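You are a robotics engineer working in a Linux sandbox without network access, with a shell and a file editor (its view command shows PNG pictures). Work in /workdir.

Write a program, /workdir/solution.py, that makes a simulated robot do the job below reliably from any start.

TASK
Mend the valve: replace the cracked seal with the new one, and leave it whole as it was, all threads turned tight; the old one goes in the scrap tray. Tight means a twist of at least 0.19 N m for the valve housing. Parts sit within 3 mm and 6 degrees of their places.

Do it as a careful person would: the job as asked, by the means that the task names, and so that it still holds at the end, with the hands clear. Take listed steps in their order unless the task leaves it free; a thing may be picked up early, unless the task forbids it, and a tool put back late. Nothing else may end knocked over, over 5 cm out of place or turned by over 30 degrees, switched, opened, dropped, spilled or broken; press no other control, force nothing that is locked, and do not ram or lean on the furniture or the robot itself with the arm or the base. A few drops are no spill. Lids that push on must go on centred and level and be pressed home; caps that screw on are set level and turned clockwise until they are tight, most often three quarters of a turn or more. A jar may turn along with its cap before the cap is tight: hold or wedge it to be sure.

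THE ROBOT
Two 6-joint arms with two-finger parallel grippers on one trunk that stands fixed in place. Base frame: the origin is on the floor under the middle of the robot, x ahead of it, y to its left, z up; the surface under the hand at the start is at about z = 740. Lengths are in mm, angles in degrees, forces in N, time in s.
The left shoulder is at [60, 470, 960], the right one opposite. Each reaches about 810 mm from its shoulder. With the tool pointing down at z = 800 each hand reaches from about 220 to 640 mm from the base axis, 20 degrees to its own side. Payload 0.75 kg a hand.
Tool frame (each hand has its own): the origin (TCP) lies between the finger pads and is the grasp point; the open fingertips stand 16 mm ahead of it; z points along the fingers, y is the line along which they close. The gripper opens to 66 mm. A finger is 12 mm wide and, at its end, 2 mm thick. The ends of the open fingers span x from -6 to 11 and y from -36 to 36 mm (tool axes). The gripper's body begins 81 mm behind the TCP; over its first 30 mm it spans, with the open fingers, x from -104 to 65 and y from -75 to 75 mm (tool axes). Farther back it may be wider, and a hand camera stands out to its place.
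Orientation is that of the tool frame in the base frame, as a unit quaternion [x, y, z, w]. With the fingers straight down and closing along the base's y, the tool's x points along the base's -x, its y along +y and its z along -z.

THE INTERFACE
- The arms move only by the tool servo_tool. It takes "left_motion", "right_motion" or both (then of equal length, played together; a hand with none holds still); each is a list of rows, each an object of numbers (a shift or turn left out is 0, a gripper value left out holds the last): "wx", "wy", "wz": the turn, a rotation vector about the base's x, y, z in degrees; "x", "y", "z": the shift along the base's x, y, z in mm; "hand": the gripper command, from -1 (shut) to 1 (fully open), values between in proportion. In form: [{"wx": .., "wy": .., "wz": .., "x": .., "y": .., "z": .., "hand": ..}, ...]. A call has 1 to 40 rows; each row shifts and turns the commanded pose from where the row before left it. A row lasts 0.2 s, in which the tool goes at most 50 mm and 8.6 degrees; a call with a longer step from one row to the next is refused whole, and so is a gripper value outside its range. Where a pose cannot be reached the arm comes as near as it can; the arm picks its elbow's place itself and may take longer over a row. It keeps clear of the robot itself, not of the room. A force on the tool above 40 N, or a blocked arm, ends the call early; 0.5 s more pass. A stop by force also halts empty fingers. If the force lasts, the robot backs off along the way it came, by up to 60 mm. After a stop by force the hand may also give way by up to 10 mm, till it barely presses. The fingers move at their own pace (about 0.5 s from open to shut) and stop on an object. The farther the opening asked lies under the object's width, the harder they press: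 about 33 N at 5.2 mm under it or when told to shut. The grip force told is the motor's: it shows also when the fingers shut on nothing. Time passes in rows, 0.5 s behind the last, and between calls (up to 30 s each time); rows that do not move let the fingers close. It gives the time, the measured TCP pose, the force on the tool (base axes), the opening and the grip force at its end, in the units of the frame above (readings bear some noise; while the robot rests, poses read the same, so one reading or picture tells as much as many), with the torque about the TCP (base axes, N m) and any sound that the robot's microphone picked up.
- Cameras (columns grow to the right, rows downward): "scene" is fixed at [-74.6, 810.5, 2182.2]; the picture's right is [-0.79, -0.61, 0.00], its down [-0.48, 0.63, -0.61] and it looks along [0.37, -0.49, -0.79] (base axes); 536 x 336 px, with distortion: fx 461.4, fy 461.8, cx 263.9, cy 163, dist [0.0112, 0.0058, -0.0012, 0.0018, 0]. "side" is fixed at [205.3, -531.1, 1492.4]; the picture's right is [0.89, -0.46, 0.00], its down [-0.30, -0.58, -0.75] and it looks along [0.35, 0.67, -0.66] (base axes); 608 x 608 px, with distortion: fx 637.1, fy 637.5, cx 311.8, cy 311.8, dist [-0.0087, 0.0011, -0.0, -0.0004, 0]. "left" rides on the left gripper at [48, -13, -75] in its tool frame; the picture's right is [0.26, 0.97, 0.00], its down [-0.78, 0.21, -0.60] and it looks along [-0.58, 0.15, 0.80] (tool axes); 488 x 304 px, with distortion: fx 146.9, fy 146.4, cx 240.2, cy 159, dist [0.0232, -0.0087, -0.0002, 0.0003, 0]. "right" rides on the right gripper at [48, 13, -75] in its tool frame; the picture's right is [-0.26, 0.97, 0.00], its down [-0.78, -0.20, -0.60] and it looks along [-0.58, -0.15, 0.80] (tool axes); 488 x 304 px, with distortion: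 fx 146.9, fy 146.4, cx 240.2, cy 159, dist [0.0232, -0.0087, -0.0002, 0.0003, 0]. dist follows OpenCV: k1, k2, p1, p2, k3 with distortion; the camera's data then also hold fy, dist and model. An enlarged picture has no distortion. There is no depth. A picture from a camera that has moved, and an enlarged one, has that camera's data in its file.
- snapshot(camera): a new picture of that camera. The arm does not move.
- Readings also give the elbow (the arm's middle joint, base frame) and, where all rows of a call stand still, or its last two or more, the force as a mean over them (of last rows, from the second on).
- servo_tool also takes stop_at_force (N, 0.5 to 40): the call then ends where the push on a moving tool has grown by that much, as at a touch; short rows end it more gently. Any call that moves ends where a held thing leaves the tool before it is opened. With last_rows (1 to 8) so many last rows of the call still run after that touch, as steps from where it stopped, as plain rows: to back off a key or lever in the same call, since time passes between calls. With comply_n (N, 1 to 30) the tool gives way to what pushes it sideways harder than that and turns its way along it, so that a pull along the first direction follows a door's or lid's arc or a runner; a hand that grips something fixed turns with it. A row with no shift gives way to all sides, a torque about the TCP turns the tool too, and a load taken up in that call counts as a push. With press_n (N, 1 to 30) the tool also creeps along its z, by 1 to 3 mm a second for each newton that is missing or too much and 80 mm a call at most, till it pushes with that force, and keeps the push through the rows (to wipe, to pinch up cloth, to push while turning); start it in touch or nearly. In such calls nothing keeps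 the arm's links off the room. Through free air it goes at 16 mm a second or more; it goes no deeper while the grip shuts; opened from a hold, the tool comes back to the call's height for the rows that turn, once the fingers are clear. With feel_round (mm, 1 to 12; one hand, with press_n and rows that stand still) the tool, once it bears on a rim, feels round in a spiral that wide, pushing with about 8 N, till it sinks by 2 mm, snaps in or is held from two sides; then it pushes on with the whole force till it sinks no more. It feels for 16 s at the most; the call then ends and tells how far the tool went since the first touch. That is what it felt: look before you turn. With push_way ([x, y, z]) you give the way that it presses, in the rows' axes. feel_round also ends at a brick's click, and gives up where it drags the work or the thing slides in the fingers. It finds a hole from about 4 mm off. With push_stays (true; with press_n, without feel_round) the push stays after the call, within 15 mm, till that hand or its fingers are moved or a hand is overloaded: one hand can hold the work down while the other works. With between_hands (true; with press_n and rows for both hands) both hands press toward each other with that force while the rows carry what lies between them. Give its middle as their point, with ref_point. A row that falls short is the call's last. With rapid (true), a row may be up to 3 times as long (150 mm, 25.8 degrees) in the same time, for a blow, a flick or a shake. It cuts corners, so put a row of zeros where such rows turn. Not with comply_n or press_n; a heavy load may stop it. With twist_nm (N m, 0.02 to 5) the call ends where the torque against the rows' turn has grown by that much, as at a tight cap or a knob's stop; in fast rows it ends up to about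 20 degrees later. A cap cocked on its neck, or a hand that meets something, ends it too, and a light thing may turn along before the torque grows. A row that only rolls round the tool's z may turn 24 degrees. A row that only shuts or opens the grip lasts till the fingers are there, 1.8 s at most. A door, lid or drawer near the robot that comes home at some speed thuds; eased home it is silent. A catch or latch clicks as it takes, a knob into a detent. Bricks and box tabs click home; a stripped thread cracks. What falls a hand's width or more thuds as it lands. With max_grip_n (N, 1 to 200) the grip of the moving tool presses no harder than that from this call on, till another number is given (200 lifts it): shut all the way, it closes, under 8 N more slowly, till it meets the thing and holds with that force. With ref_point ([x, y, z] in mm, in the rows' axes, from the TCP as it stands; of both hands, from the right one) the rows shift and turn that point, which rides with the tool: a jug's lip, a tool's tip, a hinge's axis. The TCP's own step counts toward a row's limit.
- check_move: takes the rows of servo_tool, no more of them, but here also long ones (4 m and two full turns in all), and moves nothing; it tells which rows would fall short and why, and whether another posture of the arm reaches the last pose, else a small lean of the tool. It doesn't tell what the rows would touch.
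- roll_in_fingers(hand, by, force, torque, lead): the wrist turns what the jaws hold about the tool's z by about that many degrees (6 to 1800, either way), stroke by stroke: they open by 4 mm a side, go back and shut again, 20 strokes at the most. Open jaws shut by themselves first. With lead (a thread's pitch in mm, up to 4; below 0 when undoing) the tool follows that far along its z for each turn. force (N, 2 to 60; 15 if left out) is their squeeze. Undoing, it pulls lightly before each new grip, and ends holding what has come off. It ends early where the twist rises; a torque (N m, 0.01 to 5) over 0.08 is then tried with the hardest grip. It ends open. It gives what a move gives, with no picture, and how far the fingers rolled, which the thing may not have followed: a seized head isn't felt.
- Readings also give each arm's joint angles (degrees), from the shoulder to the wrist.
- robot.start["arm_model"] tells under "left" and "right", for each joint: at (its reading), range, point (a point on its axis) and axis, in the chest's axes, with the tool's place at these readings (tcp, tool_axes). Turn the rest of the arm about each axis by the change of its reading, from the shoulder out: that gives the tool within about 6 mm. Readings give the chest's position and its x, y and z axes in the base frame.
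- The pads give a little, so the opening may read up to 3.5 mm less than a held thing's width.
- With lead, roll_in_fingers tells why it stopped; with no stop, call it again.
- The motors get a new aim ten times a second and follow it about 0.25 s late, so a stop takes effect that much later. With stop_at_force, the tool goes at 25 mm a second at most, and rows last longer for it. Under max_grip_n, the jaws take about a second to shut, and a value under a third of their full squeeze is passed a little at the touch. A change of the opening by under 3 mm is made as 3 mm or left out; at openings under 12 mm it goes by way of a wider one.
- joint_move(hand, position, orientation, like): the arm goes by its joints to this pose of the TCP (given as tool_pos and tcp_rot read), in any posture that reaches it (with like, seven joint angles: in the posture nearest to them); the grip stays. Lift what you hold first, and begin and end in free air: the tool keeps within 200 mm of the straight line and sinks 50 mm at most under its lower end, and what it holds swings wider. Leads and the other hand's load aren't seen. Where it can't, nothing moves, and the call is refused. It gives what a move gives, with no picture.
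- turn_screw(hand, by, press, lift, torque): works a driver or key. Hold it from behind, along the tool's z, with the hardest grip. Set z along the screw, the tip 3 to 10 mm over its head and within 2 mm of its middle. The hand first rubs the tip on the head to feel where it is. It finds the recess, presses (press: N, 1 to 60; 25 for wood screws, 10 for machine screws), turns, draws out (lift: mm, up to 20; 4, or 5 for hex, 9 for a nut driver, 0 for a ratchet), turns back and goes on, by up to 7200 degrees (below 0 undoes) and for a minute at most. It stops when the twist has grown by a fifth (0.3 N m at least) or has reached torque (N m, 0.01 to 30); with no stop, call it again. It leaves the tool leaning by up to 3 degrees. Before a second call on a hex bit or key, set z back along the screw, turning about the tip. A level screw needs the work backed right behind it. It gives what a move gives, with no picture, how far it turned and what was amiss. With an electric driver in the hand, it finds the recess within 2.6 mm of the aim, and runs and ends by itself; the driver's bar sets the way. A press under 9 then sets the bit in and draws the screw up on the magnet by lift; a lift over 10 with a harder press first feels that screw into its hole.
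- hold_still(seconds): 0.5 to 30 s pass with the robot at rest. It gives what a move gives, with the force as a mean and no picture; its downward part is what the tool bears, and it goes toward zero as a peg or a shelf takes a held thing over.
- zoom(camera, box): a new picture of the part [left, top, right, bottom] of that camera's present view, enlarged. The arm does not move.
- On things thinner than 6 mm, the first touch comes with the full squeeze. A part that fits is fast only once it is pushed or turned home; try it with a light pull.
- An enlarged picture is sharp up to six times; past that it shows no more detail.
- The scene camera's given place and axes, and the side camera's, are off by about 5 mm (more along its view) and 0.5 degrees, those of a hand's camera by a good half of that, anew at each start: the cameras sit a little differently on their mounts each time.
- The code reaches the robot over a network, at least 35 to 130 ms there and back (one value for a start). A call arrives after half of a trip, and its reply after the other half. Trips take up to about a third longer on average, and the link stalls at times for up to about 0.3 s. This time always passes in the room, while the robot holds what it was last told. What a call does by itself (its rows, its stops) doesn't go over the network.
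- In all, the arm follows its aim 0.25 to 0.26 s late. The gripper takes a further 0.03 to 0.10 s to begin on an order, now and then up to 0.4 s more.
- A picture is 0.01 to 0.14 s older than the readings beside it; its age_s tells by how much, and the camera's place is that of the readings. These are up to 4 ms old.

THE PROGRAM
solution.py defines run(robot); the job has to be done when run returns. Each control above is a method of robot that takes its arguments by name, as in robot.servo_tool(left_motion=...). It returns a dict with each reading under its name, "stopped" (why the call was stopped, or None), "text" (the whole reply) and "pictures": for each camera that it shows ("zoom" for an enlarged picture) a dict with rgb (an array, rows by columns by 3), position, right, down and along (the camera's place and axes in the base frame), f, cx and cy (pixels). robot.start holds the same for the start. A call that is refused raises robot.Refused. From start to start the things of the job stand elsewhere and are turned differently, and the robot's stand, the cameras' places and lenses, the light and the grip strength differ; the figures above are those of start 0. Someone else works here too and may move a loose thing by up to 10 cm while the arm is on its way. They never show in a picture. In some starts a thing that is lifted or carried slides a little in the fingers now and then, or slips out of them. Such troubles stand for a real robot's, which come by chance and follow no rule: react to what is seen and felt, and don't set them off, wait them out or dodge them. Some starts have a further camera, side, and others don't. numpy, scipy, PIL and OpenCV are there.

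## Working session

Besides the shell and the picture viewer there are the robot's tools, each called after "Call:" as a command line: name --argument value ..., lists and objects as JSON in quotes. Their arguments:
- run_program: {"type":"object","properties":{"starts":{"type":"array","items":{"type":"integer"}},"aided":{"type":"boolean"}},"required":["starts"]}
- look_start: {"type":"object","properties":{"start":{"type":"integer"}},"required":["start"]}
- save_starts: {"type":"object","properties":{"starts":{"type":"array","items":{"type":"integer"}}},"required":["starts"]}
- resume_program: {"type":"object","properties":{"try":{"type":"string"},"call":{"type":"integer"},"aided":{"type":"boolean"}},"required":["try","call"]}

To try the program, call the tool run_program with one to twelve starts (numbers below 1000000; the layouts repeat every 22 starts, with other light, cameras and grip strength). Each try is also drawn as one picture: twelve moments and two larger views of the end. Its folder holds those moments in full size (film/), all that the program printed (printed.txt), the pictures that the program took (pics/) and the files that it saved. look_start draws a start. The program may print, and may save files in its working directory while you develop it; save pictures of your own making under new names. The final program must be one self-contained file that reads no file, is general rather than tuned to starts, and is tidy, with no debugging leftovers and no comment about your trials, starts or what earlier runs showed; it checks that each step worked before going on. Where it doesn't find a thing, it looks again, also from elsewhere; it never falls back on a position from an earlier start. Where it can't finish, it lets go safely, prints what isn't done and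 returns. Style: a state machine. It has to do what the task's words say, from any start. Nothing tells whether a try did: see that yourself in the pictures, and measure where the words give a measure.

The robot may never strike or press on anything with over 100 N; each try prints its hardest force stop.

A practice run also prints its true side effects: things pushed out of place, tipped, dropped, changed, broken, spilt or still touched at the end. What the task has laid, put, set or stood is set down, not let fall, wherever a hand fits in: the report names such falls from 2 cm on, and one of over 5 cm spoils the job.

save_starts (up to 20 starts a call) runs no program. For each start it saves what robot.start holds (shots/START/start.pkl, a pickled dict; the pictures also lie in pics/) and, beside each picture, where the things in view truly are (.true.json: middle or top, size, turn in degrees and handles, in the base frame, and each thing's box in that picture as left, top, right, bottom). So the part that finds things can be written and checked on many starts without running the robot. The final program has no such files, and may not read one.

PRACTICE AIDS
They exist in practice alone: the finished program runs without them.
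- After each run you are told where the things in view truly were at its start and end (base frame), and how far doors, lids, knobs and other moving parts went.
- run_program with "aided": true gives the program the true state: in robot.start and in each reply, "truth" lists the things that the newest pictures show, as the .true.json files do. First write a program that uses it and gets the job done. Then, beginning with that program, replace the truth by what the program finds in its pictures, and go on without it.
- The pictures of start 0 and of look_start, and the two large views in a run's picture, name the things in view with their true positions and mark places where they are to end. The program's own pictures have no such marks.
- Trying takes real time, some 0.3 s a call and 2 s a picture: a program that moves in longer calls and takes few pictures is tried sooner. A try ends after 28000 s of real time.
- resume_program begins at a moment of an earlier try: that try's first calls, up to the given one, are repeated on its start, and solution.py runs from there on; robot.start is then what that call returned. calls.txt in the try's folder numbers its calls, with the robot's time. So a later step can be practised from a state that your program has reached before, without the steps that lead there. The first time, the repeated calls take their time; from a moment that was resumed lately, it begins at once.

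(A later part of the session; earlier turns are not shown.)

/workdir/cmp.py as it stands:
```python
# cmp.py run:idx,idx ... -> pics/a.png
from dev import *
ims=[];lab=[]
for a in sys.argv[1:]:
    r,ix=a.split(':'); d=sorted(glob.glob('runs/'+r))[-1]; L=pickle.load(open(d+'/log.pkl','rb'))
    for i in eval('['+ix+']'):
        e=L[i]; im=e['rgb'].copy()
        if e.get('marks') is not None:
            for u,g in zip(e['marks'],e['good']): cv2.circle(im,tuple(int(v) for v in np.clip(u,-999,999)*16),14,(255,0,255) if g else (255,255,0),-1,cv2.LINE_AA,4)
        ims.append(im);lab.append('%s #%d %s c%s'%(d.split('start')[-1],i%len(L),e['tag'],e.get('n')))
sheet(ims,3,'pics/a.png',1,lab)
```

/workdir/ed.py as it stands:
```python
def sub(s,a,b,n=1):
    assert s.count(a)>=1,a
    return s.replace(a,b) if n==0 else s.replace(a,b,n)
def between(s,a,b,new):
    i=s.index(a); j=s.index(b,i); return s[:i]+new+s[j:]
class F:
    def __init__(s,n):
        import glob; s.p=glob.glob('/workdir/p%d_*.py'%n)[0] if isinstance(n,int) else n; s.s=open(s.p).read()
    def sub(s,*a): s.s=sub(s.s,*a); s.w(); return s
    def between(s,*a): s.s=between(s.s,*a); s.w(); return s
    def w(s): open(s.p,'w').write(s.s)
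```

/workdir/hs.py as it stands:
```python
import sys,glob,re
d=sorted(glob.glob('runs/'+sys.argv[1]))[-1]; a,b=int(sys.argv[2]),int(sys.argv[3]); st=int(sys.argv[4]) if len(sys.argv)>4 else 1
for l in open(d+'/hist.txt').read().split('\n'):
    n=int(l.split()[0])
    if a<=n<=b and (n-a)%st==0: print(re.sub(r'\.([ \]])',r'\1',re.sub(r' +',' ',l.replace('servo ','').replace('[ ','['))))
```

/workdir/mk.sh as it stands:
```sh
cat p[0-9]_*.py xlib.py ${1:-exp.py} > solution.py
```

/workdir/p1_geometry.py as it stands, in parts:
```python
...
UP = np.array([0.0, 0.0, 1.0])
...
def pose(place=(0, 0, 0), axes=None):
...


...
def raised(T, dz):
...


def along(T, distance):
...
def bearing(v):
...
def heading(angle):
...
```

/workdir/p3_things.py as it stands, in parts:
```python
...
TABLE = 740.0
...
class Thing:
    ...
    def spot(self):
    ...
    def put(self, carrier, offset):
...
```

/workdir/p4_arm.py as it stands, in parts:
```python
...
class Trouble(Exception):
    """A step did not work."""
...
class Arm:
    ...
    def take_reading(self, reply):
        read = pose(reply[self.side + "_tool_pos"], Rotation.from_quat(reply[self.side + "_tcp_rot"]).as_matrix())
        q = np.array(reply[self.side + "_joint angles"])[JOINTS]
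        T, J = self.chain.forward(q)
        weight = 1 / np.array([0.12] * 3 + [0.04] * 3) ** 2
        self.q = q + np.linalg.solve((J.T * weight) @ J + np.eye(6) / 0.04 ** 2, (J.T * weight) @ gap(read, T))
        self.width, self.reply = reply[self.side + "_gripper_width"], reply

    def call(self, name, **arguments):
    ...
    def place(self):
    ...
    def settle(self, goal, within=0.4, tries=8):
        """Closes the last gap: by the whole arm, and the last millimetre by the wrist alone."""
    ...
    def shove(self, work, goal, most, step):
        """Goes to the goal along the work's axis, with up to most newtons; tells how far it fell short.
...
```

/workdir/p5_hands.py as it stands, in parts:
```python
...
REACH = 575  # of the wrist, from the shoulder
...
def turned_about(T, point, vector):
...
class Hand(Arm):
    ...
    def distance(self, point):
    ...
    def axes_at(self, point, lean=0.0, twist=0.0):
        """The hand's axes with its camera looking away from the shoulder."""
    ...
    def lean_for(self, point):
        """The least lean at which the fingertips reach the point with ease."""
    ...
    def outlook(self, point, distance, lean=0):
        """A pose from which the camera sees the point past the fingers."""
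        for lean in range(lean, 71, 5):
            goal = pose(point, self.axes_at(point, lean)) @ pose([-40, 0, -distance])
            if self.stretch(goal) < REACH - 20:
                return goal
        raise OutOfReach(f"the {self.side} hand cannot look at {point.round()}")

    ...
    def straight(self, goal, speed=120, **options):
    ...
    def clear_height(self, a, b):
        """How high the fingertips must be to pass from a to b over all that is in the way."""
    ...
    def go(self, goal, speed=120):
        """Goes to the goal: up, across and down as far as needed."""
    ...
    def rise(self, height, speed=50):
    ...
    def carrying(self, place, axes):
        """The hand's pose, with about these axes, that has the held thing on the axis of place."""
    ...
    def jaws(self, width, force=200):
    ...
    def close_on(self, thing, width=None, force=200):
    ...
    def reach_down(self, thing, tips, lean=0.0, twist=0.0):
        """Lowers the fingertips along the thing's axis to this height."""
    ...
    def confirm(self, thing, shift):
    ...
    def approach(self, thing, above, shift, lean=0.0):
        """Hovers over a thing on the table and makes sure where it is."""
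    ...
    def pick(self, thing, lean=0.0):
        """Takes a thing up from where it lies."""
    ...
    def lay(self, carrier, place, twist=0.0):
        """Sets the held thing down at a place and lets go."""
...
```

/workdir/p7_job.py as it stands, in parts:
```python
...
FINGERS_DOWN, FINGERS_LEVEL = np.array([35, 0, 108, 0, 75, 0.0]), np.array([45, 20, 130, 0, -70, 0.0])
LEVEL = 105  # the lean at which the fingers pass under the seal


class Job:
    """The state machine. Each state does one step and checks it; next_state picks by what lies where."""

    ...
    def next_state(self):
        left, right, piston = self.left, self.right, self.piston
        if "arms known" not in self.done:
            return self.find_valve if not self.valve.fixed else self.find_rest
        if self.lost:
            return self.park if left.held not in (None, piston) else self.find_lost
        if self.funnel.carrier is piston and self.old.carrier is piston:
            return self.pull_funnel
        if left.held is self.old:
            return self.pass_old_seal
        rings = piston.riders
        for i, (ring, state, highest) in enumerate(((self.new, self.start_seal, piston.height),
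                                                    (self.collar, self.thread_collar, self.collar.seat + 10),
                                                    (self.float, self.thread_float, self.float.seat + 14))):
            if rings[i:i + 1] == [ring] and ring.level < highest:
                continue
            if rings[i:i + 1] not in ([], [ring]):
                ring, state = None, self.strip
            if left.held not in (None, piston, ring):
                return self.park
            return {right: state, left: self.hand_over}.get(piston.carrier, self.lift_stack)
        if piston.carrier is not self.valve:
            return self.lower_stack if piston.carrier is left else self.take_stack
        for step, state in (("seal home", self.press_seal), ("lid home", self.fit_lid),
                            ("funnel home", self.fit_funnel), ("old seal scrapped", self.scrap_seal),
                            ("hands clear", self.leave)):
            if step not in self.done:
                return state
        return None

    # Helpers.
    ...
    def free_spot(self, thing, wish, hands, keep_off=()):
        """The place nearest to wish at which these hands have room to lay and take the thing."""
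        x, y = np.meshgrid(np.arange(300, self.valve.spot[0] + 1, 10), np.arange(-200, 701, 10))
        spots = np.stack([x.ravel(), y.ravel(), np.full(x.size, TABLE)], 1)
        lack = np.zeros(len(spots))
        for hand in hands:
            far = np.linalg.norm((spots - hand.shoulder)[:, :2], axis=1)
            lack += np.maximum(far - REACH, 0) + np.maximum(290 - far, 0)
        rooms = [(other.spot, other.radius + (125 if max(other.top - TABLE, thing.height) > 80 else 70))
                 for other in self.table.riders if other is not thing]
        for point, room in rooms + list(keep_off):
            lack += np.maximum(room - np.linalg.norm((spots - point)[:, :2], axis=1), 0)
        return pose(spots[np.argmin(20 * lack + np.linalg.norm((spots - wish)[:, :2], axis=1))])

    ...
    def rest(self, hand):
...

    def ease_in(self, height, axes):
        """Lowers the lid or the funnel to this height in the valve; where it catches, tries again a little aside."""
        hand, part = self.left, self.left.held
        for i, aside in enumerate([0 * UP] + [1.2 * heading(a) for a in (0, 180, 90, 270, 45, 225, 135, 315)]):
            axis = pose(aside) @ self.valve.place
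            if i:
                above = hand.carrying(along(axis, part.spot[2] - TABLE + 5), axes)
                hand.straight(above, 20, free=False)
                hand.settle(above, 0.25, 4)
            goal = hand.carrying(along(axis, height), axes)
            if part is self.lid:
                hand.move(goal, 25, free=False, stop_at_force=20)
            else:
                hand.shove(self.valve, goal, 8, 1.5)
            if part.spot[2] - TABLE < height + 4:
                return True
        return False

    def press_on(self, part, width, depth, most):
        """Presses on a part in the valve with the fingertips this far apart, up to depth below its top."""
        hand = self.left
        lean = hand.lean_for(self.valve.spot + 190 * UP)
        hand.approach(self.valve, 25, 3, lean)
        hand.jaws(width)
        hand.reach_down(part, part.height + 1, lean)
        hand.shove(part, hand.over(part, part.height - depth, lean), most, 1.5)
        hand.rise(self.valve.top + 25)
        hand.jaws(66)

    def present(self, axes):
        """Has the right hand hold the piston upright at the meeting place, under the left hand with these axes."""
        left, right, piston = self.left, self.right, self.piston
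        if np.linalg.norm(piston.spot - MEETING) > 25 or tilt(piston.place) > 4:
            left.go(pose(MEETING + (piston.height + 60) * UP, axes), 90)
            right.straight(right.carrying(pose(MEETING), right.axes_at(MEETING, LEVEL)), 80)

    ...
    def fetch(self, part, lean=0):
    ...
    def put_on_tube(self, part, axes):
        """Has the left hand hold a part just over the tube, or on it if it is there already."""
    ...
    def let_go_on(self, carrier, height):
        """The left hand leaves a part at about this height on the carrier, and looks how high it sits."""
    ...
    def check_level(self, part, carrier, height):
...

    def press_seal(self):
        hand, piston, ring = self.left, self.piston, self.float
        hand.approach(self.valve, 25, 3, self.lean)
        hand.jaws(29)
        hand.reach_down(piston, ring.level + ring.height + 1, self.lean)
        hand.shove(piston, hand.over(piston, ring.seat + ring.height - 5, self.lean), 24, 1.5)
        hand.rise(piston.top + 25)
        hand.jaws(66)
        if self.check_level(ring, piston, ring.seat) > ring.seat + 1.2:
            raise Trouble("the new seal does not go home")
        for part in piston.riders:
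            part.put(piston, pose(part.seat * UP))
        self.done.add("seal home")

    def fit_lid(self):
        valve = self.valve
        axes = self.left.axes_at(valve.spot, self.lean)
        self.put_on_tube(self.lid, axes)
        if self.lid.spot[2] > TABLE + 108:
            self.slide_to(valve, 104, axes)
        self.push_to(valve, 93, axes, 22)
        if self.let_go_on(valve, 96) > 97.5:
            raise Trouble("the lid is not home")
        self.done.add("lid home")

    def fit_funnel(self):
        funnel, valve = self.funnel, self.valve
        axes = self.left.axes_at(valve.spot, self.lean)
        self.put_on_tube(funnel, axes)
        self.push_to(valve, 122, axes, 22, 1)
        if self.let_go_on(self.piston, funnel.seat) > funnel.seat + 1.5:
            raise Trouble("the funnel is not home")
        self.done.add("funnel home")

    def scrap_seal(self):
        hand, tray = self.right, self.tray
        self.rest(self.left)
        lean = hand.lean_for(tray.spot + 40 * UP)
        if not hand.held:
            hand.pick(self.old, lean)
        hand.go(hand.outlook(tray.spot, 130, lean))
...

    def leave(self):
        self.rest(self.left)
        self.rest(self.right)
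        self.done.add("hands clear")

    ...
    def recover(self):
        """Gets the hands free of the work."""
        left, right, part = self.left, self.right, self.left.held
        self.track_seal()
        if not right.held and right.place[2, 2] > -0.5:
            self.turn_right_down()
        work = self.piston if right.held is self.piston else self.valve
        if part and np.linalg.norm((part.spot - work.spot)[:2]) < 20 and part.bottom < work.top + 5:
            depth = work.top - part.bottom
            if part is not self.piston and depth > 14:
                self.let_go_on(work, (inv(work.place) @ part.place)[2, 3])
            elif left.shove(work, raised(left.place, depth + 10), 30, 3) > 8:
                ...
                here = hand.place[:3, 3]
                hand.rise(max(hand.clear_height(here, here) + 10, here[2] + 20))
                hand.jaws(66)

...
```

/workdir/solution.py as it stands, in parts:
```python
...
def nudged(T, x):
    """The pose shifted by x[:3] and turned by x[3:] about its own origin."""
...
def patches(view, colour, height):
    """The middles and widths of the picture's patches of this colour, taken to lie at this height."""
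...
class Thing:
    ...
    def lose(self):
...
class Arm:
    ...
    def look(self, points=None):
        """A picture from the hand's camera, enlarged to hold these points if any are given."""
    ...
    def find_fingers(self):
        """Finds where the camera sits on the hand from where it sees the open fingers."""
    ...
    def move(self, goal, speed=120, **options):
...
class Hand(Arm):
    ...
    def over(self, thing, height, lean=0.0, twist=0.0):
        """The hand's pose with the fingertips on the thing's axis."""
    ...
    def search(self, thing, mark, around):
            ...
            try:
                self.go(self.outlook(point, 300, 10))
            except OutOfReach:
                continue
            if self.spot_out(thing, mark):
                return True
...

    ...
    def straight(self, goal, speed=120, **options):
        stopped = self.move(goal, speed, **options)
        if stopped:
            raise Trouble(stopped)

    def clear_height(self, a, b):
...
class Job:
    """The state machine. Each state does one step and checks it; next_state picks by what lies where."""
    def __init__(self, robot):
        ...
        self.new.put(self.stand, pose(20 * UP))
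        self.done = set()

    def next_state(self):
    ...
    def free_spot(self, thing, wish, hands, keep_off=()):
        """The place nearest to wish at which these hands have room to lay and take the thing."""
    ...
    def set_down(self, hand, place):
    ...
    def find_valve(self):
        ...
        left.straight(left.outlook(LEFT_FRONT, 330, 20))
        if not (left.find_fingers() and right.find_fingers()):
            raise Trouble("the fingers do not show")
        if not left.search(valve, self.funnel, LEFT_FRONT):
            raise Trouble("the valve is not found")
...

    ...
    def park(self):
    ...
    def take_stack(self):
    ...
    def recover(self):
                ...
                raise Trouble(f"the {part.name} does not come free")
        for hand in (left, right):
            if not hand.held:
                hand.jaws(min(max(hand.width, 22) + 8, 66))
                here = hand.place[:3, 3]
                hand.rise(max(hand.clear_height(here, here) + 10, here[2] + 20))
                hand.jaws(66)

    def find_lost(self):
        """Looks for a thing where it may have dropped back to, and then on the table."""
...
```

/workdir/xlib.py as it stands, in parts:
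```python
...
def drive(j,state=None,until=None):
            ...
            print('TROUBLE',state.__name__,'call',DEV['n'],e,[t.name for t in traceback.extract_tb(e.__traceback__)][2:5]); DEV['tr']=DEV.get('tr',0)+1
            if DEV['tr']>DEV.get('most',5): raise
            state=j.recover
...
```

View /workdir/pics/a.png

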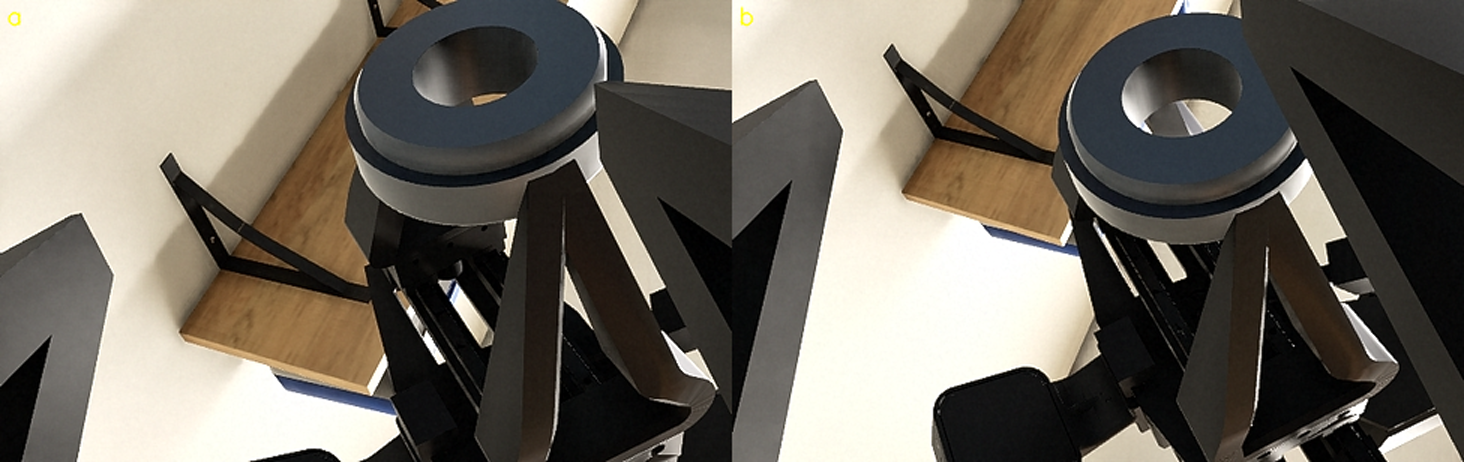

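```bash
cd /workdir && cat > e2.py <<'E'
from ed import *
f=F(7)
f.between('''    def ease_in(self''','''    def press_on(self''','''    def ease_in(self, height, axes):
        """Lowers the lid or the funnel lightly to this height; where it catches, tries again a little aside."""
        hand, part = self.left, self.left.held
        for i, aside in enumerate([0 * UP] + [1.2 * heading(a) for a in (0, 180, 90, 270, 45, 225)]):
            axis = pose(aside) @ self.valve.place
            if i:
                above = hand.carrying(along(axis, part.spot[2] - TABLE + 4), axes)
                hand.straight(above, 20, free=False)
                hand.settle(above, 0.25, 4)
            if hand.shove(self.valve, hand.carrying(along(axis, height), axes), 9, 2) < 3 or hand.snapped:
                return
        raise Trouble(f"the {part.name} does not go in")

''')
f.sub('''        lean = hand.lean_for(self.valve.spot + 190 * UP)
        hand.approach(self.valve, 25, 3, lean)
        hand.jaws(width)''','''        lean = hand.lean_for(self.valve.spot + 190 * UP)
        hand.approach(self.valve, 25, 3, lean)
        hand.jaws(width)''')
f.between('''    def press_seal(self):''','''    def leave(self):''','''    def press_seal(self):
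        piston, ring = self.piston, self.float
        self.press_on(ring, 29, ring.level - ring.seat + 5, 24)
        if self.check_level(ring, piston, ring.seat) > ring.seat + 1.2:
            raise Trouble("the new seal does not go home")
        for part in piston.riders:
            part.put(piston, pose(part.seat * UP))
        self.left.snapped = False
        self.done.add("seal home")

    def fit_lid(self):
        axes = self.left.axes_at(self.valve.spot, self.lean)
        self.put_on_tube(self.lid, axes)
        self.ease_in(97, axes)
        if self.let_go_on(self.valve, 97) > LOOSELY_ON:
            raise Trouble("the lid does not sit in the housing")

    def press_lid(self):
        self.snap_home(self.lid, 40, 6, 96)
        self.done.add("lid home")

    def fit_funnel(self):
        axes = self.left.axes_at(self.valve.spot, self.lean)
        self.put_on_tube(self.funnel, axes)
        self.ease_in(126, axes)
        if self.let_go_on(self.piston, 97) > LOOSELY_ON:
            raise Trouble("the funnel does not sit in the tube")

    def press_funnel(self):
        self.snap_home(self.funnel, 26, 14, self.funnel.seat)
        self.done.add("funnel home")

    def tighten_housing(self):
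        hand, housing, valve = self.left, self.housing, self.valve
        lean = hand.lean_for(valve.spot + 190 * UP)
        hand.approach(valve, 15, 3, lean)
        hand.reach_down(housing, housing.tips, lean)
        idle = hand.twist
        hand.close_on(housing)
        start = hand.place
        for angle in range(1, 60):
            hand.straight(turned_about(start, valve.spot, -angle * UP), 30, free=False)
            if hand.twist - idle > TIGHT:
                self.done.add("housing tight")
                break
        hand.jaws(66)
        hand.rise(valve.top + 25)
        if "housing tight" not in self.done:
            raise Trouble("the housing is not tight yet")

    def scrap_seal(self):
        left, hand, tray, seal = self.left, self.right, self.tray, self.old
        if not hand.held and hand.distance(seal.spot) > max(REACH, left.distance(seal.spot)):
            self.rest(hand)
            return self.fetch(seal)
        self.rest(left)
        lean = hand.lean_for(tray.spot + 40 * UP)
        if not hand.held:
            hand.pick(seal, max(lean, hand.lean_for(seal.spot + 20 * UP)))
        hand.go(hand.outlook(tray.spot, 130, lean))
        hand.confirm(tray, 8)
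        twist = (bearing(tray.place[:3, 0]) - bearing(tray.spot - hand.shoulder) + 90) % 180 - 90
        hand.lay(tray, raised(tray.place, 7), twist)
        self.done.add("old seal scrapped")

''')
f.sub('''    def present(self, axes):''','''    def snap_home(self, part, width, depth, seat):
        """Presses a part that sits loosely till it is heard to snap in."""
        hand = self.left
        if not hand.snapped:
            self.press_on(part, width, depth, 32)
        if not hand.snapped:
            self.check_level(part, part.carrier, part.level)
            raise Trouble(f"the {part.name} does not snap in")
        part.put(part.carrier, pose(seat * UP))
        hand.snapped = False

    def present(self, axes):''')
f.sub('''        for step, state in (("seal home", self.press_seal), ("lid home", self.fit_lid),
                            ("funnel home", self.fit_funnel), ("old seal scrapped", self.scrap_seal),
                            ("hands clear", self.leave)):
            if step not in self.done:
                return state
        return None
''','''        lid_on = self.lid.carrier is self.valve and self.lid.level <= LOOSELY_ON
        funnel_on = self.funnel.carrier is piston and self.funnel.level <= LOOSELY_ON
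        states = (self.press_seal, self.press_lid if lid_on else self.fit_lid,
                  self.press_funnel if funnel_on else self.fit_funnel, self.tighten_housing, self.scrap_seal, self.leave)
        return next((state for goal, state in zip(GOALS, states) if goal not in self.done), None)
''')
f.sub('''        rings = piston.riders
''','''        rings = [ring for ring in piston.riders if ring is not self.funnel]
''')
f.sub('''LEVEL = 105  # the lean at which the fingers pass under the seal
''','''LEVEL = 105  # the lean at which the fingers pass under the seal
LOOSELY_ON = 99.5  # the lid or funnel is ready to be pressed when it sits this low
TIGHT = 0.45  # N m: the twist asked for, with room for the wrist's friction
GOALS = ("seal home", "lid home", "funnel home", "housing tight", "old seal scrapped", "hands clear")
''')
f.sub('''            far = np.linalg.norm((spots - hand.shoulder)[:, :2], axis=1)
            lack += np.maximum(far - REACH, 0) + np.maximum(290 - far, 0)
''','''            far = np.linalg.norm((spots - hand.shoulder)[:, :2], axis=1)
            wrist = along(hand.carrying(pose(wish), hand.axes_at(wish)), -200)[:3, 3] if hand.held is thing else wish
            beyond = max(hand.distance(wrist) - hand.distance(wish), 0)
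            lack += np.maximum(far + beyond - REACH, 0) + np.maximum(290 - far, 0)
''')
f.sub('''        if not right.held and right.place[2, 2] > -0.5:
''','''        if not right.held and right.q[4] < -10:
''')
f.sub('''                hand.rise(max(hand.clear_height(here, here) + 10, here[2] + 20))
''','''                hand.rise(max(hand.clear_height(here, here) + 10, min(here[2] + 20, max(here[2], TABLE + 190))))
''')
f=F(4)
f.sub('''        self.width, self.reply = reply[self.side + "_gripper_width"], reply
''','''        self.width, self.twist = reply[self.side + "_gripper_width"], reply[self.side + "_moment"][2]
        self.reply = reply
''')
f=F(5)
f.sub('''        for lean in range(lean, 71, 5):''','''        for lean in range(lean, 61, 5):''')
E
python3 e2.py; grep -n "find_fingers" -A12 p4_arm.py | head -20; grep -B2 -A6 "find_valve" runs/079_start19/full.txt | head -30; for r in 072 076 079; do grep -h "== find_rest" -A12 runs/${r}_start*/full.txt | grep "r valve" | awk '{print $4}' | tr '\n' ' '; done
```

```text
171:    def find_fingers(self):
172-        """Finds where the camera sits on the hand from where it sees the open fingers."""
173-        view = self.look(apply(self.place, [(x, y, z) for x in (-12, 12) for y in (-42, 42) for z in (6, -15)]))
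174-        view.hidden[:] = 0
175-        view.hide([(shape, inv(self.eye) @ T) for shape, T in fingers(KNUCKLES, self.width)], 0.15)
176-        body, guess = fingers(FINGER_ENDS, self.width), inv(self.eye)
177-        fit = max((Fit(view, body, pose(size * way) @ guess, [4, 4, 4, 0.2, 0.2, 0.2])
178-                   for size in (4, 9) for way in STAR), key=lambda fit: fit.merit)
179-        if fit.share > 0.88:
180-            self.eye = inv(fit.T)
181-        return fit.share > 0.88
182-
183-    # Moving.
== find_valve call 0 t 0.0
TROUBLE find_valve call 3 the fingers do not show []
== recover call 3 t 7.9
== find_valve call 9 t 17.5
   #0 l valve 0.91 n234 [484.2 273.6 737.    0.5  -4.2] err [11.6 10.2 -3.1] tilt 3.8/0
   #1 l valve 0.88 n343 [ 1.   2.8  0.6  0.  -0.4] err [-1.1 -1.6  0.6] tilt 0.4/0
   #2 l valve 0.96 n310 [2.1 2.6 0.8 0.5 0.1] err [-0.5 -1.   0.8] tilt 0.5/0
   #3 l valve 0.91 n317 [-1.2  0.1 -0.1 -0.4 -0. ] err [-3.9 -2.5 -0.1] tilt 0.4/0
   #4 l valve 0.88 n305 [-0.5 -1.7 -0.   0.  -0.1] err [-3.2 -4.8 -0. ] tilt 0.1/0
== find_rest call 24 t 59.9
0.88 0.90 0.88 0.89 0.90 0.87 0.87 0.85 0.86 0.82 0.80 0.20 0.89 0.87 0.90 0.91 0.89 0.89 0.89 0.88 0.87 0.85 0.23 0.90 0.90 0.20 0.86 0.93 0.89 0.90 0.88 0.90 0.88 0.86 0.22 
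```

```bash
cd /workdir && python3 cmp.py '079_start18:-1' '079_start19:-1' '079_start6:-1' && python3 hs.py 079_start18 655 667 | cut -d'|' -f2; python3 hs.py 079_start19 529 541 | cut -d'|' -f2; tail -8 runs/079_start19/full.txt
```

```text
 [321.5 2.1 14.1] F[-7 -16 -1] w65.9
 [321 2.8 14.6] F[-6 -11 -0] w45.9
 [321.1 2.3 35.2] F[0 0 -3] w45.9
 [321.3 1 52.2] F[6 11 -1] w45.9
 [538.5 -156.4 143.5] F[6 4 -0] w45.9
 [526.5 -172.3 51.1] F[3 1 -1] w45.9
 [526.9 -171.7 46 ] F[14 9 0] w45.9
 [523.8 -172.2 21.2] F[-13 -9 -1] w45.9
 [527 -170.1 19.3] F[6 6 3] w45.9
 [527 -170.6 19.5] F[-11 -8 1] w59.6
 [527.2 -173.3 52.8] F[4 4 -4] w59.6
 [526.5 -173.5 53 ] F[10 6 -3] w65.9
 [329.6 6.4 18.3] F[8 10 -2] w65.8
 [329.7 5.7 18.5] F[-0 -0 -0] w46.0
 [329.8 5.4 41.7] F[-1 -2 -2] w46.0
 [329.2 4.4 55.1] F[-6 -10 -3] w46.0
 [492.8 -193 139.6] F[-12 -6 -4] w46.0
 [474.1 -219.7 48.8] F[4 2 -2] w46.0
 [471.7 -221 45 ] F[-2 -1 -4] w46.0
 [473.5 -219.9 24.2] F[-5 -3 -0] w46.0
 [475.5 -218.4 20.6] F[-1 -1 5] w46.2
 [475.6 -218.4 20.7] F[8 6 2] w60.0
 [477.2 -219 57.8] F[11 8 -2] w60.0
 [476.8 -218.9 57.7] F[7 5 -2] w66.0
   #66 l valve 0.88 n318 [ 0.1  0.2  0.4 -0.   0.1] err [-2.5 -2.9  0.4] tilt 0.1/0
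   gauge funnel True 96.6 err [-1.7 -3.1 -0.4] tilt 0.0/0
== scrap_seal call 521 t 1020.8
   #67 r cracked seal 0.88 n212 [ 2.5 -2.   8.7 -0.1 -0.5] err [ 5.3 -6.7  8.7] tilt 0.5/0
   #68 r cracked seal 0.89 n276 [ 0.5 -0.5  0.1 -0.2 -0.5] err [  5.3 -10.1   0.1] tilt 0.5/0
   close cracked seal at [ 0.6  0.9 -0.6] -> [ 0.7  0.1 -0.4] w 46.0 F [ 7.5 10.4 -1.9] [-0.5 -0.3 -0.4]
   #69 r scrap tray 0.68 n55 [16.9 -2.9  0.2 -2.3 -0.2] err [12.1  2.7  0.7] tilt 2.3/0
== leave call 541 t 1067.4
```

View /workdir/pics/a.png

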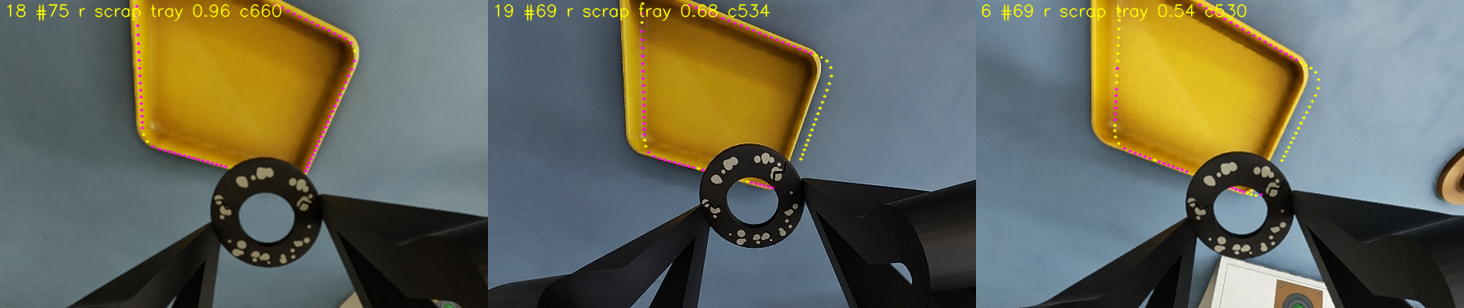

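```bash
cd /workdir && cat > e3.py <<'E'
from ed import *
f=F(7)
f.sub('''        rings = [ring for ring in piston.riders if ring is not self.funnel]
''','''        rings = piston.riders
''')
f.sub('''        hand.go(hand.outlook(tray.spot, 130, lean))
        hand.confirm(tray, 8)
''','''        hand.approach(tray, 140, 20, lean)
''')
f.sub('''        hand.lay(tray, raised(tray.place, 7), twist)
''','''        hand.lay(tray, raised(tray.place, 7), twist)
        hand.go(hand.over(tray, 120, lean))
        if not any(np.linalg.norm((point - tray.spot)[:2]) < 45 and 25 < width < 70
                   for point, width in patches(hand.look(), seal.colour, TABLE + 8)):
            seal.lose()
            raise Trouble("the cracked seal does not show in the tray")
''')
f.sub('''        lean = hand.lean_for(tray.spot + 40 * UP)
        if not hand.held:
            hand.pick(seal, max(lean, hand.lean_for(seal.spot + 20 * UP)))
''','''        if not hand.held:
            hand.pick(seal, max(hand.lean_for(point + 40 * UP) for point in (tray.spot, seal.spot)))
        lean = hand.lean_for(tray.spot + 170 * UP)
''')
f.sub('''        if not (left.find_fingers() and right.find_fingers()):
            raise Trouble("the fingers do not show")
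''','''        for hand in (left, right):
            for angle in (20, -40, 30, -20):
                if hand.find_fingers():
                    break
                hand.straight(nudged(hand.place, np.r_[0, 0, 15, 0, 0, angle]))
            else:
                raise Trouble(f"the {hand.side} fingers do not show")
''')
f.s+='''
    def give_up(self):
        """Sets down what the hands hold and draws them back."""
        left, right = self.left, self.right

        def empty_left():
            if left.held:
                self.park()

        def empty_right():
            if right.held is self.piston and not left.held:
                self.take_stack()
            elif right.held is self.old:
                self.set_down(right, self.free_spot(self.old, right.place[:3, 3], [right]))

        for step in (self.recover, empty_left, empty_right, empty_left, self.leave):
            try:
                step()
            except self.troubles as trouble:
                print(f"while letting go: {trouble}")
        print("not done:", ", ".join(goal for goal in GOALS if goal not in self.done))
'''
f.w()
f.sub('''        self.done = set()
''','''        self.done, self.troubles = set(), (Trouble, robot.Refused, np.linalg.LinAlgError)
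''')
f=F(5)
f.sub('''            except OutOfReach:
                continue
            if self.spot_out''','''            except OutOfReach:
                continue
            if self.spot_out''')
f.sub('''        stopped = self.move(goal, speed, **options)
        if stopped:
            raise Trouble(stopped)
''','''        stopped = self.move(goal, speed, **options)
        if stopped:
            raise (OutOfReach if stopped == "out of reach" else Trouble)(f"the {self.side} hand stopped: {stopped}")
''')
E
python3 e3.py
cat > p8_run.txt <<'E'


def run(robot):
    job, failures = Job(robot), Counter()
    state = job.next_state()
    for _ in range(200):
        try:
            state()
            state = job.next_state()
        except job.troubles as trouble:
            print(f"{state.__name__}: {trouble}")
            failures[state.__name__] += 1
            if failures[state.__name__] > 6:
                break
            state = job.recover
        if state is None:
            print("the valve is mended")
            return
    job.give_up()
E
printf 'def test(robot):\n    drive(setup(robot))\n' > exp.py; sed -i "s/DEV.get('most',5)/DEV.get('most',7)/" xlib.py; sh mk.sh; python3 -c "import ast;ast.parse(open('solution.py').read())"
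cat > sm.py <<'E'
import sys,glob,re
for d in sorted(glob.glob('runs/%s_start*'%sys.argv[1]),key=lambda d:int(d.split('start')[-1])):
    T=open(d+'/full.txt').read()
    print(d.split('start')[-1],'snaps',len(re.findall('snap',T))-T.count('not snap'),'sounds',sorted(set(re.findall(r'heard: ([a-z ,]+)',T))),'states',T.count('=='))
E
```

```text
(no output)
```

Call:
run_program --starts '[20,21,7,22,23,25,27,30,32,33,35,39]' --aided true

```text
start 20: the program ran to its end; ended at 1138 s after 596 calls; force stops 0; side effects: none; picture: runs/082_start20/film.png
truly, at the start (base frame, mm): valve piston middle [470.0, 260.0, 822.0], turned -90.0 degrees; new seal middle [448.0, 4.0, 762.0], turned -60.0 degrees; valve housing middle [470.0, 260.0, 804.0], turned -90.0 degrees; housing lid middle [470.0, 260.0, 845.0], turned -90.0 degrees; overflow funnel middle [470.0, 260.0, 884.0], turned -90.0 degrees; scrap top [470.0, -230.0, 744.0], turned -90.0 degrees; seal stand middle [448.0, 4.0, 753.0], turned -60.0 degrees; scrap tray middle [470.0, -230.0, 752.0], turned -90.0 degrees; leaflet middle [726.0, 51.0, 873.0], turned -97.0 degrees
truly, at the end (base frame, mm): valve piston middle [470.0, 260.0, 822.0], turned -105.0 degrees; new seal middle [469.0, 260.0, 789.0], turned -49.0 degrees; valve housing middle [470.0, 260.0, 804.0], turned -90.0 degrees; housing lid middle [470.0, 260.0, 845.0], turned -100.0 degrees; overflow funnel middle [470.0, 260.0, 884.0], turned -96.0 degrees; cracked seal middle [471.0, -227.0, 746.0], turned 121.0 degrees; scrap top [471.0, -235.0, 744.0], turned -90.0 degrees; scrap tray middle [471.0, -235.0, 752.0], turned -90.0 degrees; seal stand middle [449.0, 5.0, 753.0], turned -60.0 degrees
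TROUBLE scrap_seal call 560 the cracked seal has slipped out of the right hand ['approach', 'go', 'straight']
== leave call 594 t 1132.5
END ok

start 21: the program ran to its end; ended at 1716 s after 1064 calls; force stops 0; side effects: none; picture: runs/082_start21/film.png
truly, at the start (base frame, mm): valve piston middle [520.0, 210.0, 822.0], turned -90.0 degrees; new seal middle [424.0, -82.0, 762.0], turned -104.0 degrees; valve housing middle [520.0, 210.0, 804.0], turned -90.0 degrees; housing lid middle [520.0, 210.0, 845.0], turned -90.0 degrees; overflow funnel middle [520.0, 210.0, 884.0], turned -90.0 degrees; cracked seal middle [520.0, 210.0, 789.0], turned -90.0 degrees; scrap top [520.0, -280.0, 744.0], turned -90.0 degrees; seal stand middle [424.0, -82.0, 753.0], turned -104.0 degrees; leaflet middle [716.0, -1.0, 873.0], turned -85.0 degrees; scrap tray middle [520.0, -280.0, 752.0], turned -90.0 degrees
truly, at the end (base frame, mm): valve piston middle [520.0, 209.0, 822.0], turned -90.0 degrees; new seal middle [519.0, 210.0, 789.0], turned -106.0 degrees; valve housing middle [520.0, 210.0, 804.0], turned -90.0 degrees; housing lid middle [520.0, 210.0, 845.0], turned -111.0 degrees; overflow funnel middle [520.0, 209.0, 884.0], turned -99.0 degrees; cracked seal middle [525.0, -280.0, 746.0], turned 144.0 degrees; scrap top [521.0, -287.0, 744.0], turned -90.0 degrees; scrap tray middle [521.0, -287.0, 752.0], turned -90.0 degrees; seal stand middle [424.0, -82.0, 753.0], turned -104.0 degrees
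TROUBLE scrap_seal call 555 the cracked seal does not show in the tray []
TROUBLE find_lost call 628 the cracked seal is not found []
TROUBLE find_lost call 699 the cracked seal is not found []
TROUBLE find_lost call 773 the cracked seal is not found []
TROUBLE find_lost call 845 the cracked seal is not found []
TROUBLE find_lost call 918 the cracked seal is not found []
TROUBLE find_lost call 991 the cracked seal is not found []
TROUBLE find_lost call 1064 the cracked seal is not found []
== find_lost call 997 t 1635.8
END Trouble('the cracked seal is not found')

start 7: the program ran to its end; ended at 1231 s after 635 calls; force stops 0; side effects: none; picture: runs/082_start7/film.png
truly, at the start (base frame, mm): valve piston middle [570.0, 260.0, 822.0], turned -90.0 degrees; new seal middle [466.0, -18.0, 762.0], turned -128.0 degrees; valve housing middle [570.0, 260.0, 804.0], turned -90.0 degrees; housing lid middle [570.0, 260.0, 845.0], turned -90.0 degrees; overflow funnel middle [570.0, 260.0, 884.0], turned -90.0 degrees; scrap top [570.0, -230.0, 744.0], turned -90.0 degrees; seal stand middle [466.0, -18.0, 753.0], turned -128.0 degrees; scrap tray middle [570.0, -230.0, 752.0], turned -90.0 degrees; leaflet middle [741.0, -8.0, 873.0], turned -91.0 degrees
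truly, at the end (base frame, mm): valve piston middle [570.0, 260.0, 822.0], turned -96.0 degrees; new seal middle [570.0, 260.0, 789.0], turned -121.0 degrees; valve housing middle [570.0, 260.0, 804.0], turned -90.0 degrees; housing lid middle [570.0, 260.0, 845.0], turned -113.0 degrees; overflow funnel middle [570.0, 260.0, 884.0], turned -95.0 degrees; cracked seal middle [575.0, -221.0, 746.0], turned 123.0 degrees; scrap top [574.0, -224.0, 744.0], turned -90.0 degrees; scrap tray middle [574.0, -224.0, 752.0], turned -90.0 degrees; seal stand middle [466.0, -18.0, 753.0], turned -128.0 degrees
TROUBLE strip call 188 the cracked seal has slipped out of the left hand ['logged_shove', 'shove', 'press']
== leave call 633 t 1224.4
END ok

start 22: the program ran to its end; ended at 1158 s after 584 calls; force stops 0; side effects: none; picture: runs/082_start22/film.png
truly, at the start (base frame, mm): valve piston middle [570.0, 260.0, 822.0], turned -90.0 degrees; new seal middle [489.0, 21.0, 762.0], turned -112.0 degrees; valve housing middle [570.0, 260.0, 804.0], turned -90.0 degrees; housing lid middle [570.0, 260.0, 845.0], turned -90.0 degrees; overflow funnel middle [570.0, 260.0, 884.0], turned -90.0 degrees; cracked seal middle [570.0, 260.0, 789.0], turned -90.0 degrees; scrap top [570.0, -230.0, 744.0], turned -90.0 degrees; seal stand middle [489.0, 21.0, 753.0], turned -112.0 degrees
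truly, at the end (base frame, mm): valve piston middle [570.0, 260.0, 822.0], turned -96.0 degrees; new seal middle [570.0, 260.0, 789.0], turned -105.0 degrees; valve housing middle [570.0, 260.0, 804.0], turned -90.0 degrees; housing lid middle [570.0, 260.0, 845.0], turned -114.0 degrees; overflow funnel middle [570.0, 260.0, 884.0], turned -93.0 degrees; cracked seal middle [574.0, -228.0, 746.0], turned 136.0 degrees; scrap top [571.0, -230.0, 744.0], turned -90.0 degrees; scrap tray middle [571.0, -230.0, 752.0], turned -90.0 degrees; seal stand middle [488.0, 22.0, 753.0], turned -112.0 degrees
== leave call 582 t 1151.4
END ok

start 23: the program ran to its end; ended at 1110 s after 577 calls; force stops 0; side effects: none; picture: runs/082_start23/film.png
truly, at the start (base frame, mm): valve piston middle [520.0, 310.0, 822.0], turned -90.0 degrees; new seal middle [532.0, 38.0, 762.0], turned -80.0 degrees; valve housing middle [520.0, 310.0, 804.0], turned -90.0 degrees; housing lid middle [520.0, 310.0, 845.0], turned -90.0 degrees; overflow funnel middle [520.0, 310.0, 884.0], turned -90.0 degrees; cracked seal middle [520.0, 310.0, 789.0], turned -90.0 degrees; scrap top [520.0, -180.0, 744.0], turned -90.0 degrees; seal stand middle [532.0, 38.0, 753.0], turned -80.0 degrees; scrap tray middle [520.0, -180.0, 752.0], turned -90.0 degrees
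truly, at the end (base frame, mm): valve piston middle [520.0, 310.0, 822.0], turned -94.0 degrees; new seal middle [519.0, 311.0, 789.0], turned -79.0 degrees; backing collar middle [520.0, 311.0, 799.0], turned -116.0 degrees; valve float middle [520.0, 310.0, 819.0], turned -117.0 degrees; valve housing middle [520.0, 310.0, 804.0], turned -90.0 degrees; housing lid middle [520.0, 310.0, 845.0], turned -102.0 degrees; overflow funnel middle [520.0, 310.0, 884.0], turned -90.0 degrees; cracked seal middle [520.0, -168.0, 746.0], turned 136.0 degrees; scrap top [521.0, -172.0, 744.0], turned -90.0 degrees; scrap tray middle [521.0, -172.0, 752.0], turned -90.0 degrees; seal stand middle [532.0, 38.0, 753.0], turned -80.0 degrees
TROUBLE fit_lid call 410 the lid is not where it was ['put_on_tube', 'fetch', 'pick']
== leave call 575 t 1104.0
END ok

start 25: the program ran to its end; ended at 1121 s after 585 calls; force stops 0; side effects: none; picture: runs/082_start25/film.png
truly, at the start (base frame, mm): valve piston middle [520.0, 310.0, 822.0], turned -90.0 degrees; new seal middle [368.0, 131.0, 762.0], turned -86.0 degrees; valve housing middle [520.0, 310.0, 804.0], turned -90.0 degrees; housing lid middle [520.0, 310.0, 845.0], turned -90.0 degrees; overflow funnel middle [520.0, 310.0, 884.0], turned -90.0 degrees; cracked seal middle [520.0, 310.0, 789.0], turned -90.0 degrees; scrap top [520.0, -180.0, 744.0], turned -90.0 degrees; seal stand middle [368.0, 131.0, 753.0], turned -86.0 degrees; scrap tray middle [520.0, -180.0, 752.0], turned -90.0 degrees
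truly, at the end (base frame, mm): valve piston middle [520.0, 310.0, 822.0], turned -96.0 degrees; new seal middle [521.0, 310.0, 789.0], turned -60.0 degrees; backing collar middle [520.0, 310.0, 799.0], turned -117.0 degrees; valve housing middle [520.0, 310.0, 804.0], turned -90.0 degrees; housing lid middle [520.0, 310.0, 845.0], turned -114.0 degrees; overflow funnel middle [520.0, 310.0, 884.0], turned -91.0 degrees; cracked seal middle [521.0, -168.0, 746.0], turned 136.0 degrees; scrap top [522.0, -171.0, 744.0], turned -90.0 degrees; scrap tray middle [522.0, -171.0, 752.0], turned -90.0 degrees; seal stand middle [368.0, 131.0, 753.0], turned -86.0 degrees
== leave call 583 t 1115.3
END ok

start 27: the program ran to its end; ended at 1174 s after 604 calls; force stops 0; side effects: none; picture: runs/082_start27/film.png
truly, at the start (base frame, mm): valve piston middle [570.0, 310.0, 822.0], turned -90.0 degrees; new seal middle [438.0, 92.0, 762.0], turned -63.0 degrees; backing collar middle [570.0, 310.0, 799.0], turned -90.0 degrees; valve housing middle [570.0, 310.0, 804.0], turned -90.0 degrees; housing lid middle [570.0, 310.0, 845.0], turned -90.0 degrees; overflow funnel middle [570.0, 310.0, 884.0], turned -90.0 degrees; cracked seal middle [570.0, 310.0, 789.0], turned -90.0 degrees; scrap top [570.0, -180.0, 744.0], turned -90.0 degrees; seal stand middle [438.0, 92.0, 753.0], turned -63.0 degrees; scrap tray middle [570.0, -180.0, 752.0], turned -90.0 degrees
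truly, at the end (base frame, mm): valve piston middle [569.0, 310.0, 822.0], turned -92.0 degrees; new seal middle [569.0, 310.0, 789.0], turned -36.0 degrees; backing collar middle [568.0, 310.0, 799.0], turned -113.0 degrees; valve float middle [568.0, 310.0, 819.0], turned -113.0 degrees; valve housing middle [570.0, 310.0, 804.0], turned -90.0 degrees; housing lid middle [351.0, 707.0, 749.0], turned -68.0 degrees; overflow funnel middle [419.0, 584.0, 759.0], turned -55.0 degrees; cracked seal middle [334.0, 1.0, 742.0], turned -163.0 degrees; scrap top [570.0, -180.0, 744.0], turned -90.0 degrees; scrap tray middle [570.0, -180.0, 752.0], turned -90.0 degrees; seal stand middle [438.0, 93.0, 753.0], turned -63.0 degrees
TROUBLE fit_lid call 394 the lid is not where it was ['put_on_tube', 'fetch', 'pick']
TROUBLE find_lost call 424 the lid is not found []
TROUBLE find_lost call 453 the lid is not found []
TROUBLE find_lost call 485 the lid is not found []
TROUBLE find_lost call 515 the lid is not found []
TROUBLE find_lost call 545 the lid is not found []
TROUBLE find_lost call 576 the lid is not found []
TROUBLE find_lost call 604 the lid is not found []
== find_lost call 582 t 1134.9
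END Trouble('the lid is not found')

start 30: the program ran to its end; ended at 1095 s after 562 calls; force stops 0; side effects: none; picture: runs/082_start30/film.png
truly, at the start (base frame, mm): valve piston middle [570.0, 310.0, 822.0], turned -90.0 degrees; new seal middle [420.0, 139.0, 762.0], turned -113.0 degrees; valve housing middle [570.0, 310.0, 804.0], turned -90.0 degrees; housing lid middle [570.0, 310.0, 845.0], turned -90.0 degrees; overflow funnel middle [570.0, 310.0, 884.0], turned -90.0 degrees; cracked seal middle [570.0, 310.0, 789.0], turned -90.0 degrees; scrap top [570.0, -180.0, 744.0], turned -90.0 degrees; seal stand middle [420.0, 139.0, 753.0], turned -113.0 degrees; scrap tray middle [570.0, -180.0, 752.0], turned -90.0 degrees
truly, at the end (base frame, mm): valve piston middle [570.0, 310.0, 822.0], turned -93.0 degrees; new seal middle [569.0, 310.0, 789.0], turned -89.0 degrees; backing collar middle [569.0, 310.0, 799.0], turned -114.0 degrees; valve housing middle [570.0, 310.0, 804.0], turned -90.0 degrees; housing lid middle [570.0, 310.0, 845.0], turned -113.0 degrees; overflow funnel middle [570.0, 310.0, 884.0], turned -89.0 degrees; cracked seal middle [573.0, -179.0, 746.0], turned 136.0 degrees; scrap top [570.0, -180.0, 744.0], turned -90.0 degrees; scrap tray middle [570.0, -180.0, 752.0], turned -90.0 degrees; seal stand middle [420.0, 139.0, 753.0], turned -113.0 degrees
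== leave call 560 t 1088.1
END ok

start 32: the program ran to its end; ended at 1345 s after 775 calls; force stops 0; side effects: none; picture: runs/082_start32/film.png
truly, at the start (base frame, mm): valve piston middle [470.0, 310.0, 822.0], turned -90.0 degrees; new seal middle [451.0, -19.0, 762.0], turned -58.0 degrees; backing collar middle [470.0, 310.0, 799.0], turned -90.0 degrees; valve housing middle [470.0, 310.0, 804.0], turned -90.0 degrees; housing lid middle [470.0, 310.0, 845.0], turned -90.0 degrees; overflow funnel middle [470.0, 310.0, 884.0], turned -90.0 degrees; cracked seal middle [470.0, 310.0, 789.0], turned -90.0 degrees; scrap top [470.0, -180.0, 744.0], turned -90.0 degrees; scrap tray middle [470.0, -180.0, 752.0], turned -90.0 degrees
truly, at the end (base frame, mm): valve piston middle [470.0, 310.0, 822.0], turned -93.0 degrees; new seal middle [470.0, 310.0, 789.0], turned -47.0 degrees; backing collar middle [470.0, 310.0, 799.0], turned -116.0 degrees; valve float middle [470.0, 310.0, 819.0], turned -122.0 degrees; valve housing middle [470.0, 310.0, 804.0], turned -90.0 degrees; housing lid middle [470.0, 310.0, 845.0], turned -114.0 degrees; overflow funnel middle [470.0, 310.0, 884.0], turned -93.0 degrees; cracked seal middle [472.0, -171.0, 746.0], turned 134.0 degrees; scrap top [471.0, -171.0, 744.0], turned -90.0 degrees; scrap tray middle [471.0, -171.0, 752.0], turned -90.0 degrees; seal stand middle [451.0, -18.0, 753.0], turned -58.0 degrees
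TROUBLE thread_float call 318 the float is not where it was ['put_on_tube', 'fetch', 'pick']
TROUBLE fit_lid call 557 the lid does not go in ['ease_in']
== leave call 773 t 1339.3
END ok

start 33: the program ran to its end; ended at 1104 s after 564 calls; force stops 0; side effects: none; picture: runs/082_start33/film.png
truly, at the start (base frame, mm): valve piston middle [520.0, 310.0, 822.0], turned -90.0 degrees; new seal middle [523.0, 87.0, 762.0], turned -66.0 degrees; valve housing middle [520.0, 310.0, 804.0], turned -90.0 degrees; housing lid middle [520.0, 310.0, 845.0], turned -90.0 degrees; overflow funnel middle [520.0, 310.0, 884.0], turned -90.0 degrees; cracked seal middle [520.0, 310.0, 789.0], turned -90.0 degrees; scrap top [520.0, -180.0, 744.0], turned -90.0 degrees; seal stand middle [523.0, 87.0, 753.0], turned -66.0 degrees; scrap tray middle [520.0, -180.0, 752.0], turned -90.0 degrees
truly, at the end (base frame, mm): valve piston middle [520.0, 310.0, 822.0], turned -94.0 degrees; new seal middle [520.0, 311.0, 789.0], turned -52.0 degrees; valve housing middle [520.0, 310.0, 804.0], turned -90.0 degrees; housing lid middle [520.0, 310.0, 845.0], turned -112.0 degrees; overflow funnel middle [520.0, 310.0, 884.0], turned -88.0 degrees; cracked seal middle [523.0, -181.0, 746.0], turned 134.0 degrees; scrap top [522.0, -186.0, 744.0], turned -90.0 degrees; scrap tray middle [522.0, -186.0, 752.0], turned -90.0 degrees
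== leave call 562 t 1098.1
END ok

start 35: the program ran to its end; ended at 1120 s after 570 calls; force stops 0; side effects: none; picture: runs/082_start35/film.png
truly, at the start (base frame, mm): valve piston middle [470.0, 310.0, 822.0], turned -90.0 degrees; new seal middle [475.0, 83.0, 762.0], turned -67.0 degrees; valve housing middle [470.0, 310.0, 804.0], turned -90.0 degrees; housing lid middle [470.0, 310.0, 845.0], turned -90.0 degrees; overflow funnel middle [470.0, 310.0, 884.0], turned -90.0 degrees; scrap top [470.0, -180.0, 744.0], turned -90.0 degrees; scrap tray middle [470.0, -180.0, 752.0], turned -90.0 degrees
truly, at the end (base frame, mm): valve piston middle [469.0, 310.0, 822.0], turned -94.0 degrees; new seal middle [469.0, 310.0, 789.0], turned -45.0 degrees; valve housing middle [470.0, 310.0, 804.0], turned -90.0 degrees; housing lid middle [470.0, 310.0, 845.0], turned -114.0 degrees; overflow funnel middle [469.0, 310.0, 884.0], turned -95.0 degrees; cracked seal middle [473.0, -178.0, 746.0], turned 134.0 degrees; scrap top [471.0, -181.0, 744.0], turned -90.0 degrees; scrap tray middle [471.0, -181.0, 752.0], turned -90.0 degrees; seal stand middle [475.0, 83.0, 753.0], turned -67.0 degrees
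== leave call 568 t 1114.9
END ok

start 39: the program ran to its end; ended at 1176 s after 614 calls; force stops 1, the hardest at 40 N; side effects: none; picture: runs/082_start39/film.png
truly, at the start (base frame, mm): valve piston middle [520.0, 310.0, 822.0], turned -90.0 degrees; new seal middle [543.0, -11.0, 762.0], turned -106.0 degrees; valve housing middle [520.0, 310.0, 804.0], turned -90.0 degrees; housing lid middle [520.0, 310.0, 845.0], turned -90.0 degrees; overflow funnel middle [520.0, 310.0, 884.0], turned -90.0 degrees; scrap top [520.0, -180.0, 744.0], turned -90.0 degrees; seal stand middle [543.0, -11.0, 753.0], turned -106.0 degrees; scrap tray middle [520.0, -180.0, 752.0], turned -90.0 degrees
truly, at the end (base frame, mm): valve piston middle [520.0, 310.0, 822.0], turned -95.0 degrees; new seal middle [519.0, 310.0, 789.0], turned -116.0 degrees; valve housing middle [520.0, 310.0, 804.0], turned -90.0 degrees; housing lid middle [520.0, 310.0, 845.0], turned -112.0 degrees; overflow funnel middle [520.0, 310.0, 884.0], turned -90.0 degrees; cracked seal middle [520.0, -174.0, 746.0], turned 136.0 degrees; scrap top [522.0, -178.0, 744.0], turned -90.0 degrees; scrap tray middle [522.0, -178.0, 752.0], turned -90.0 degrees; seal stand middle [540.0, -8.0, 753.0], turned -106.0 degrees
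== leave call 612 t 1169.5
END ok
```

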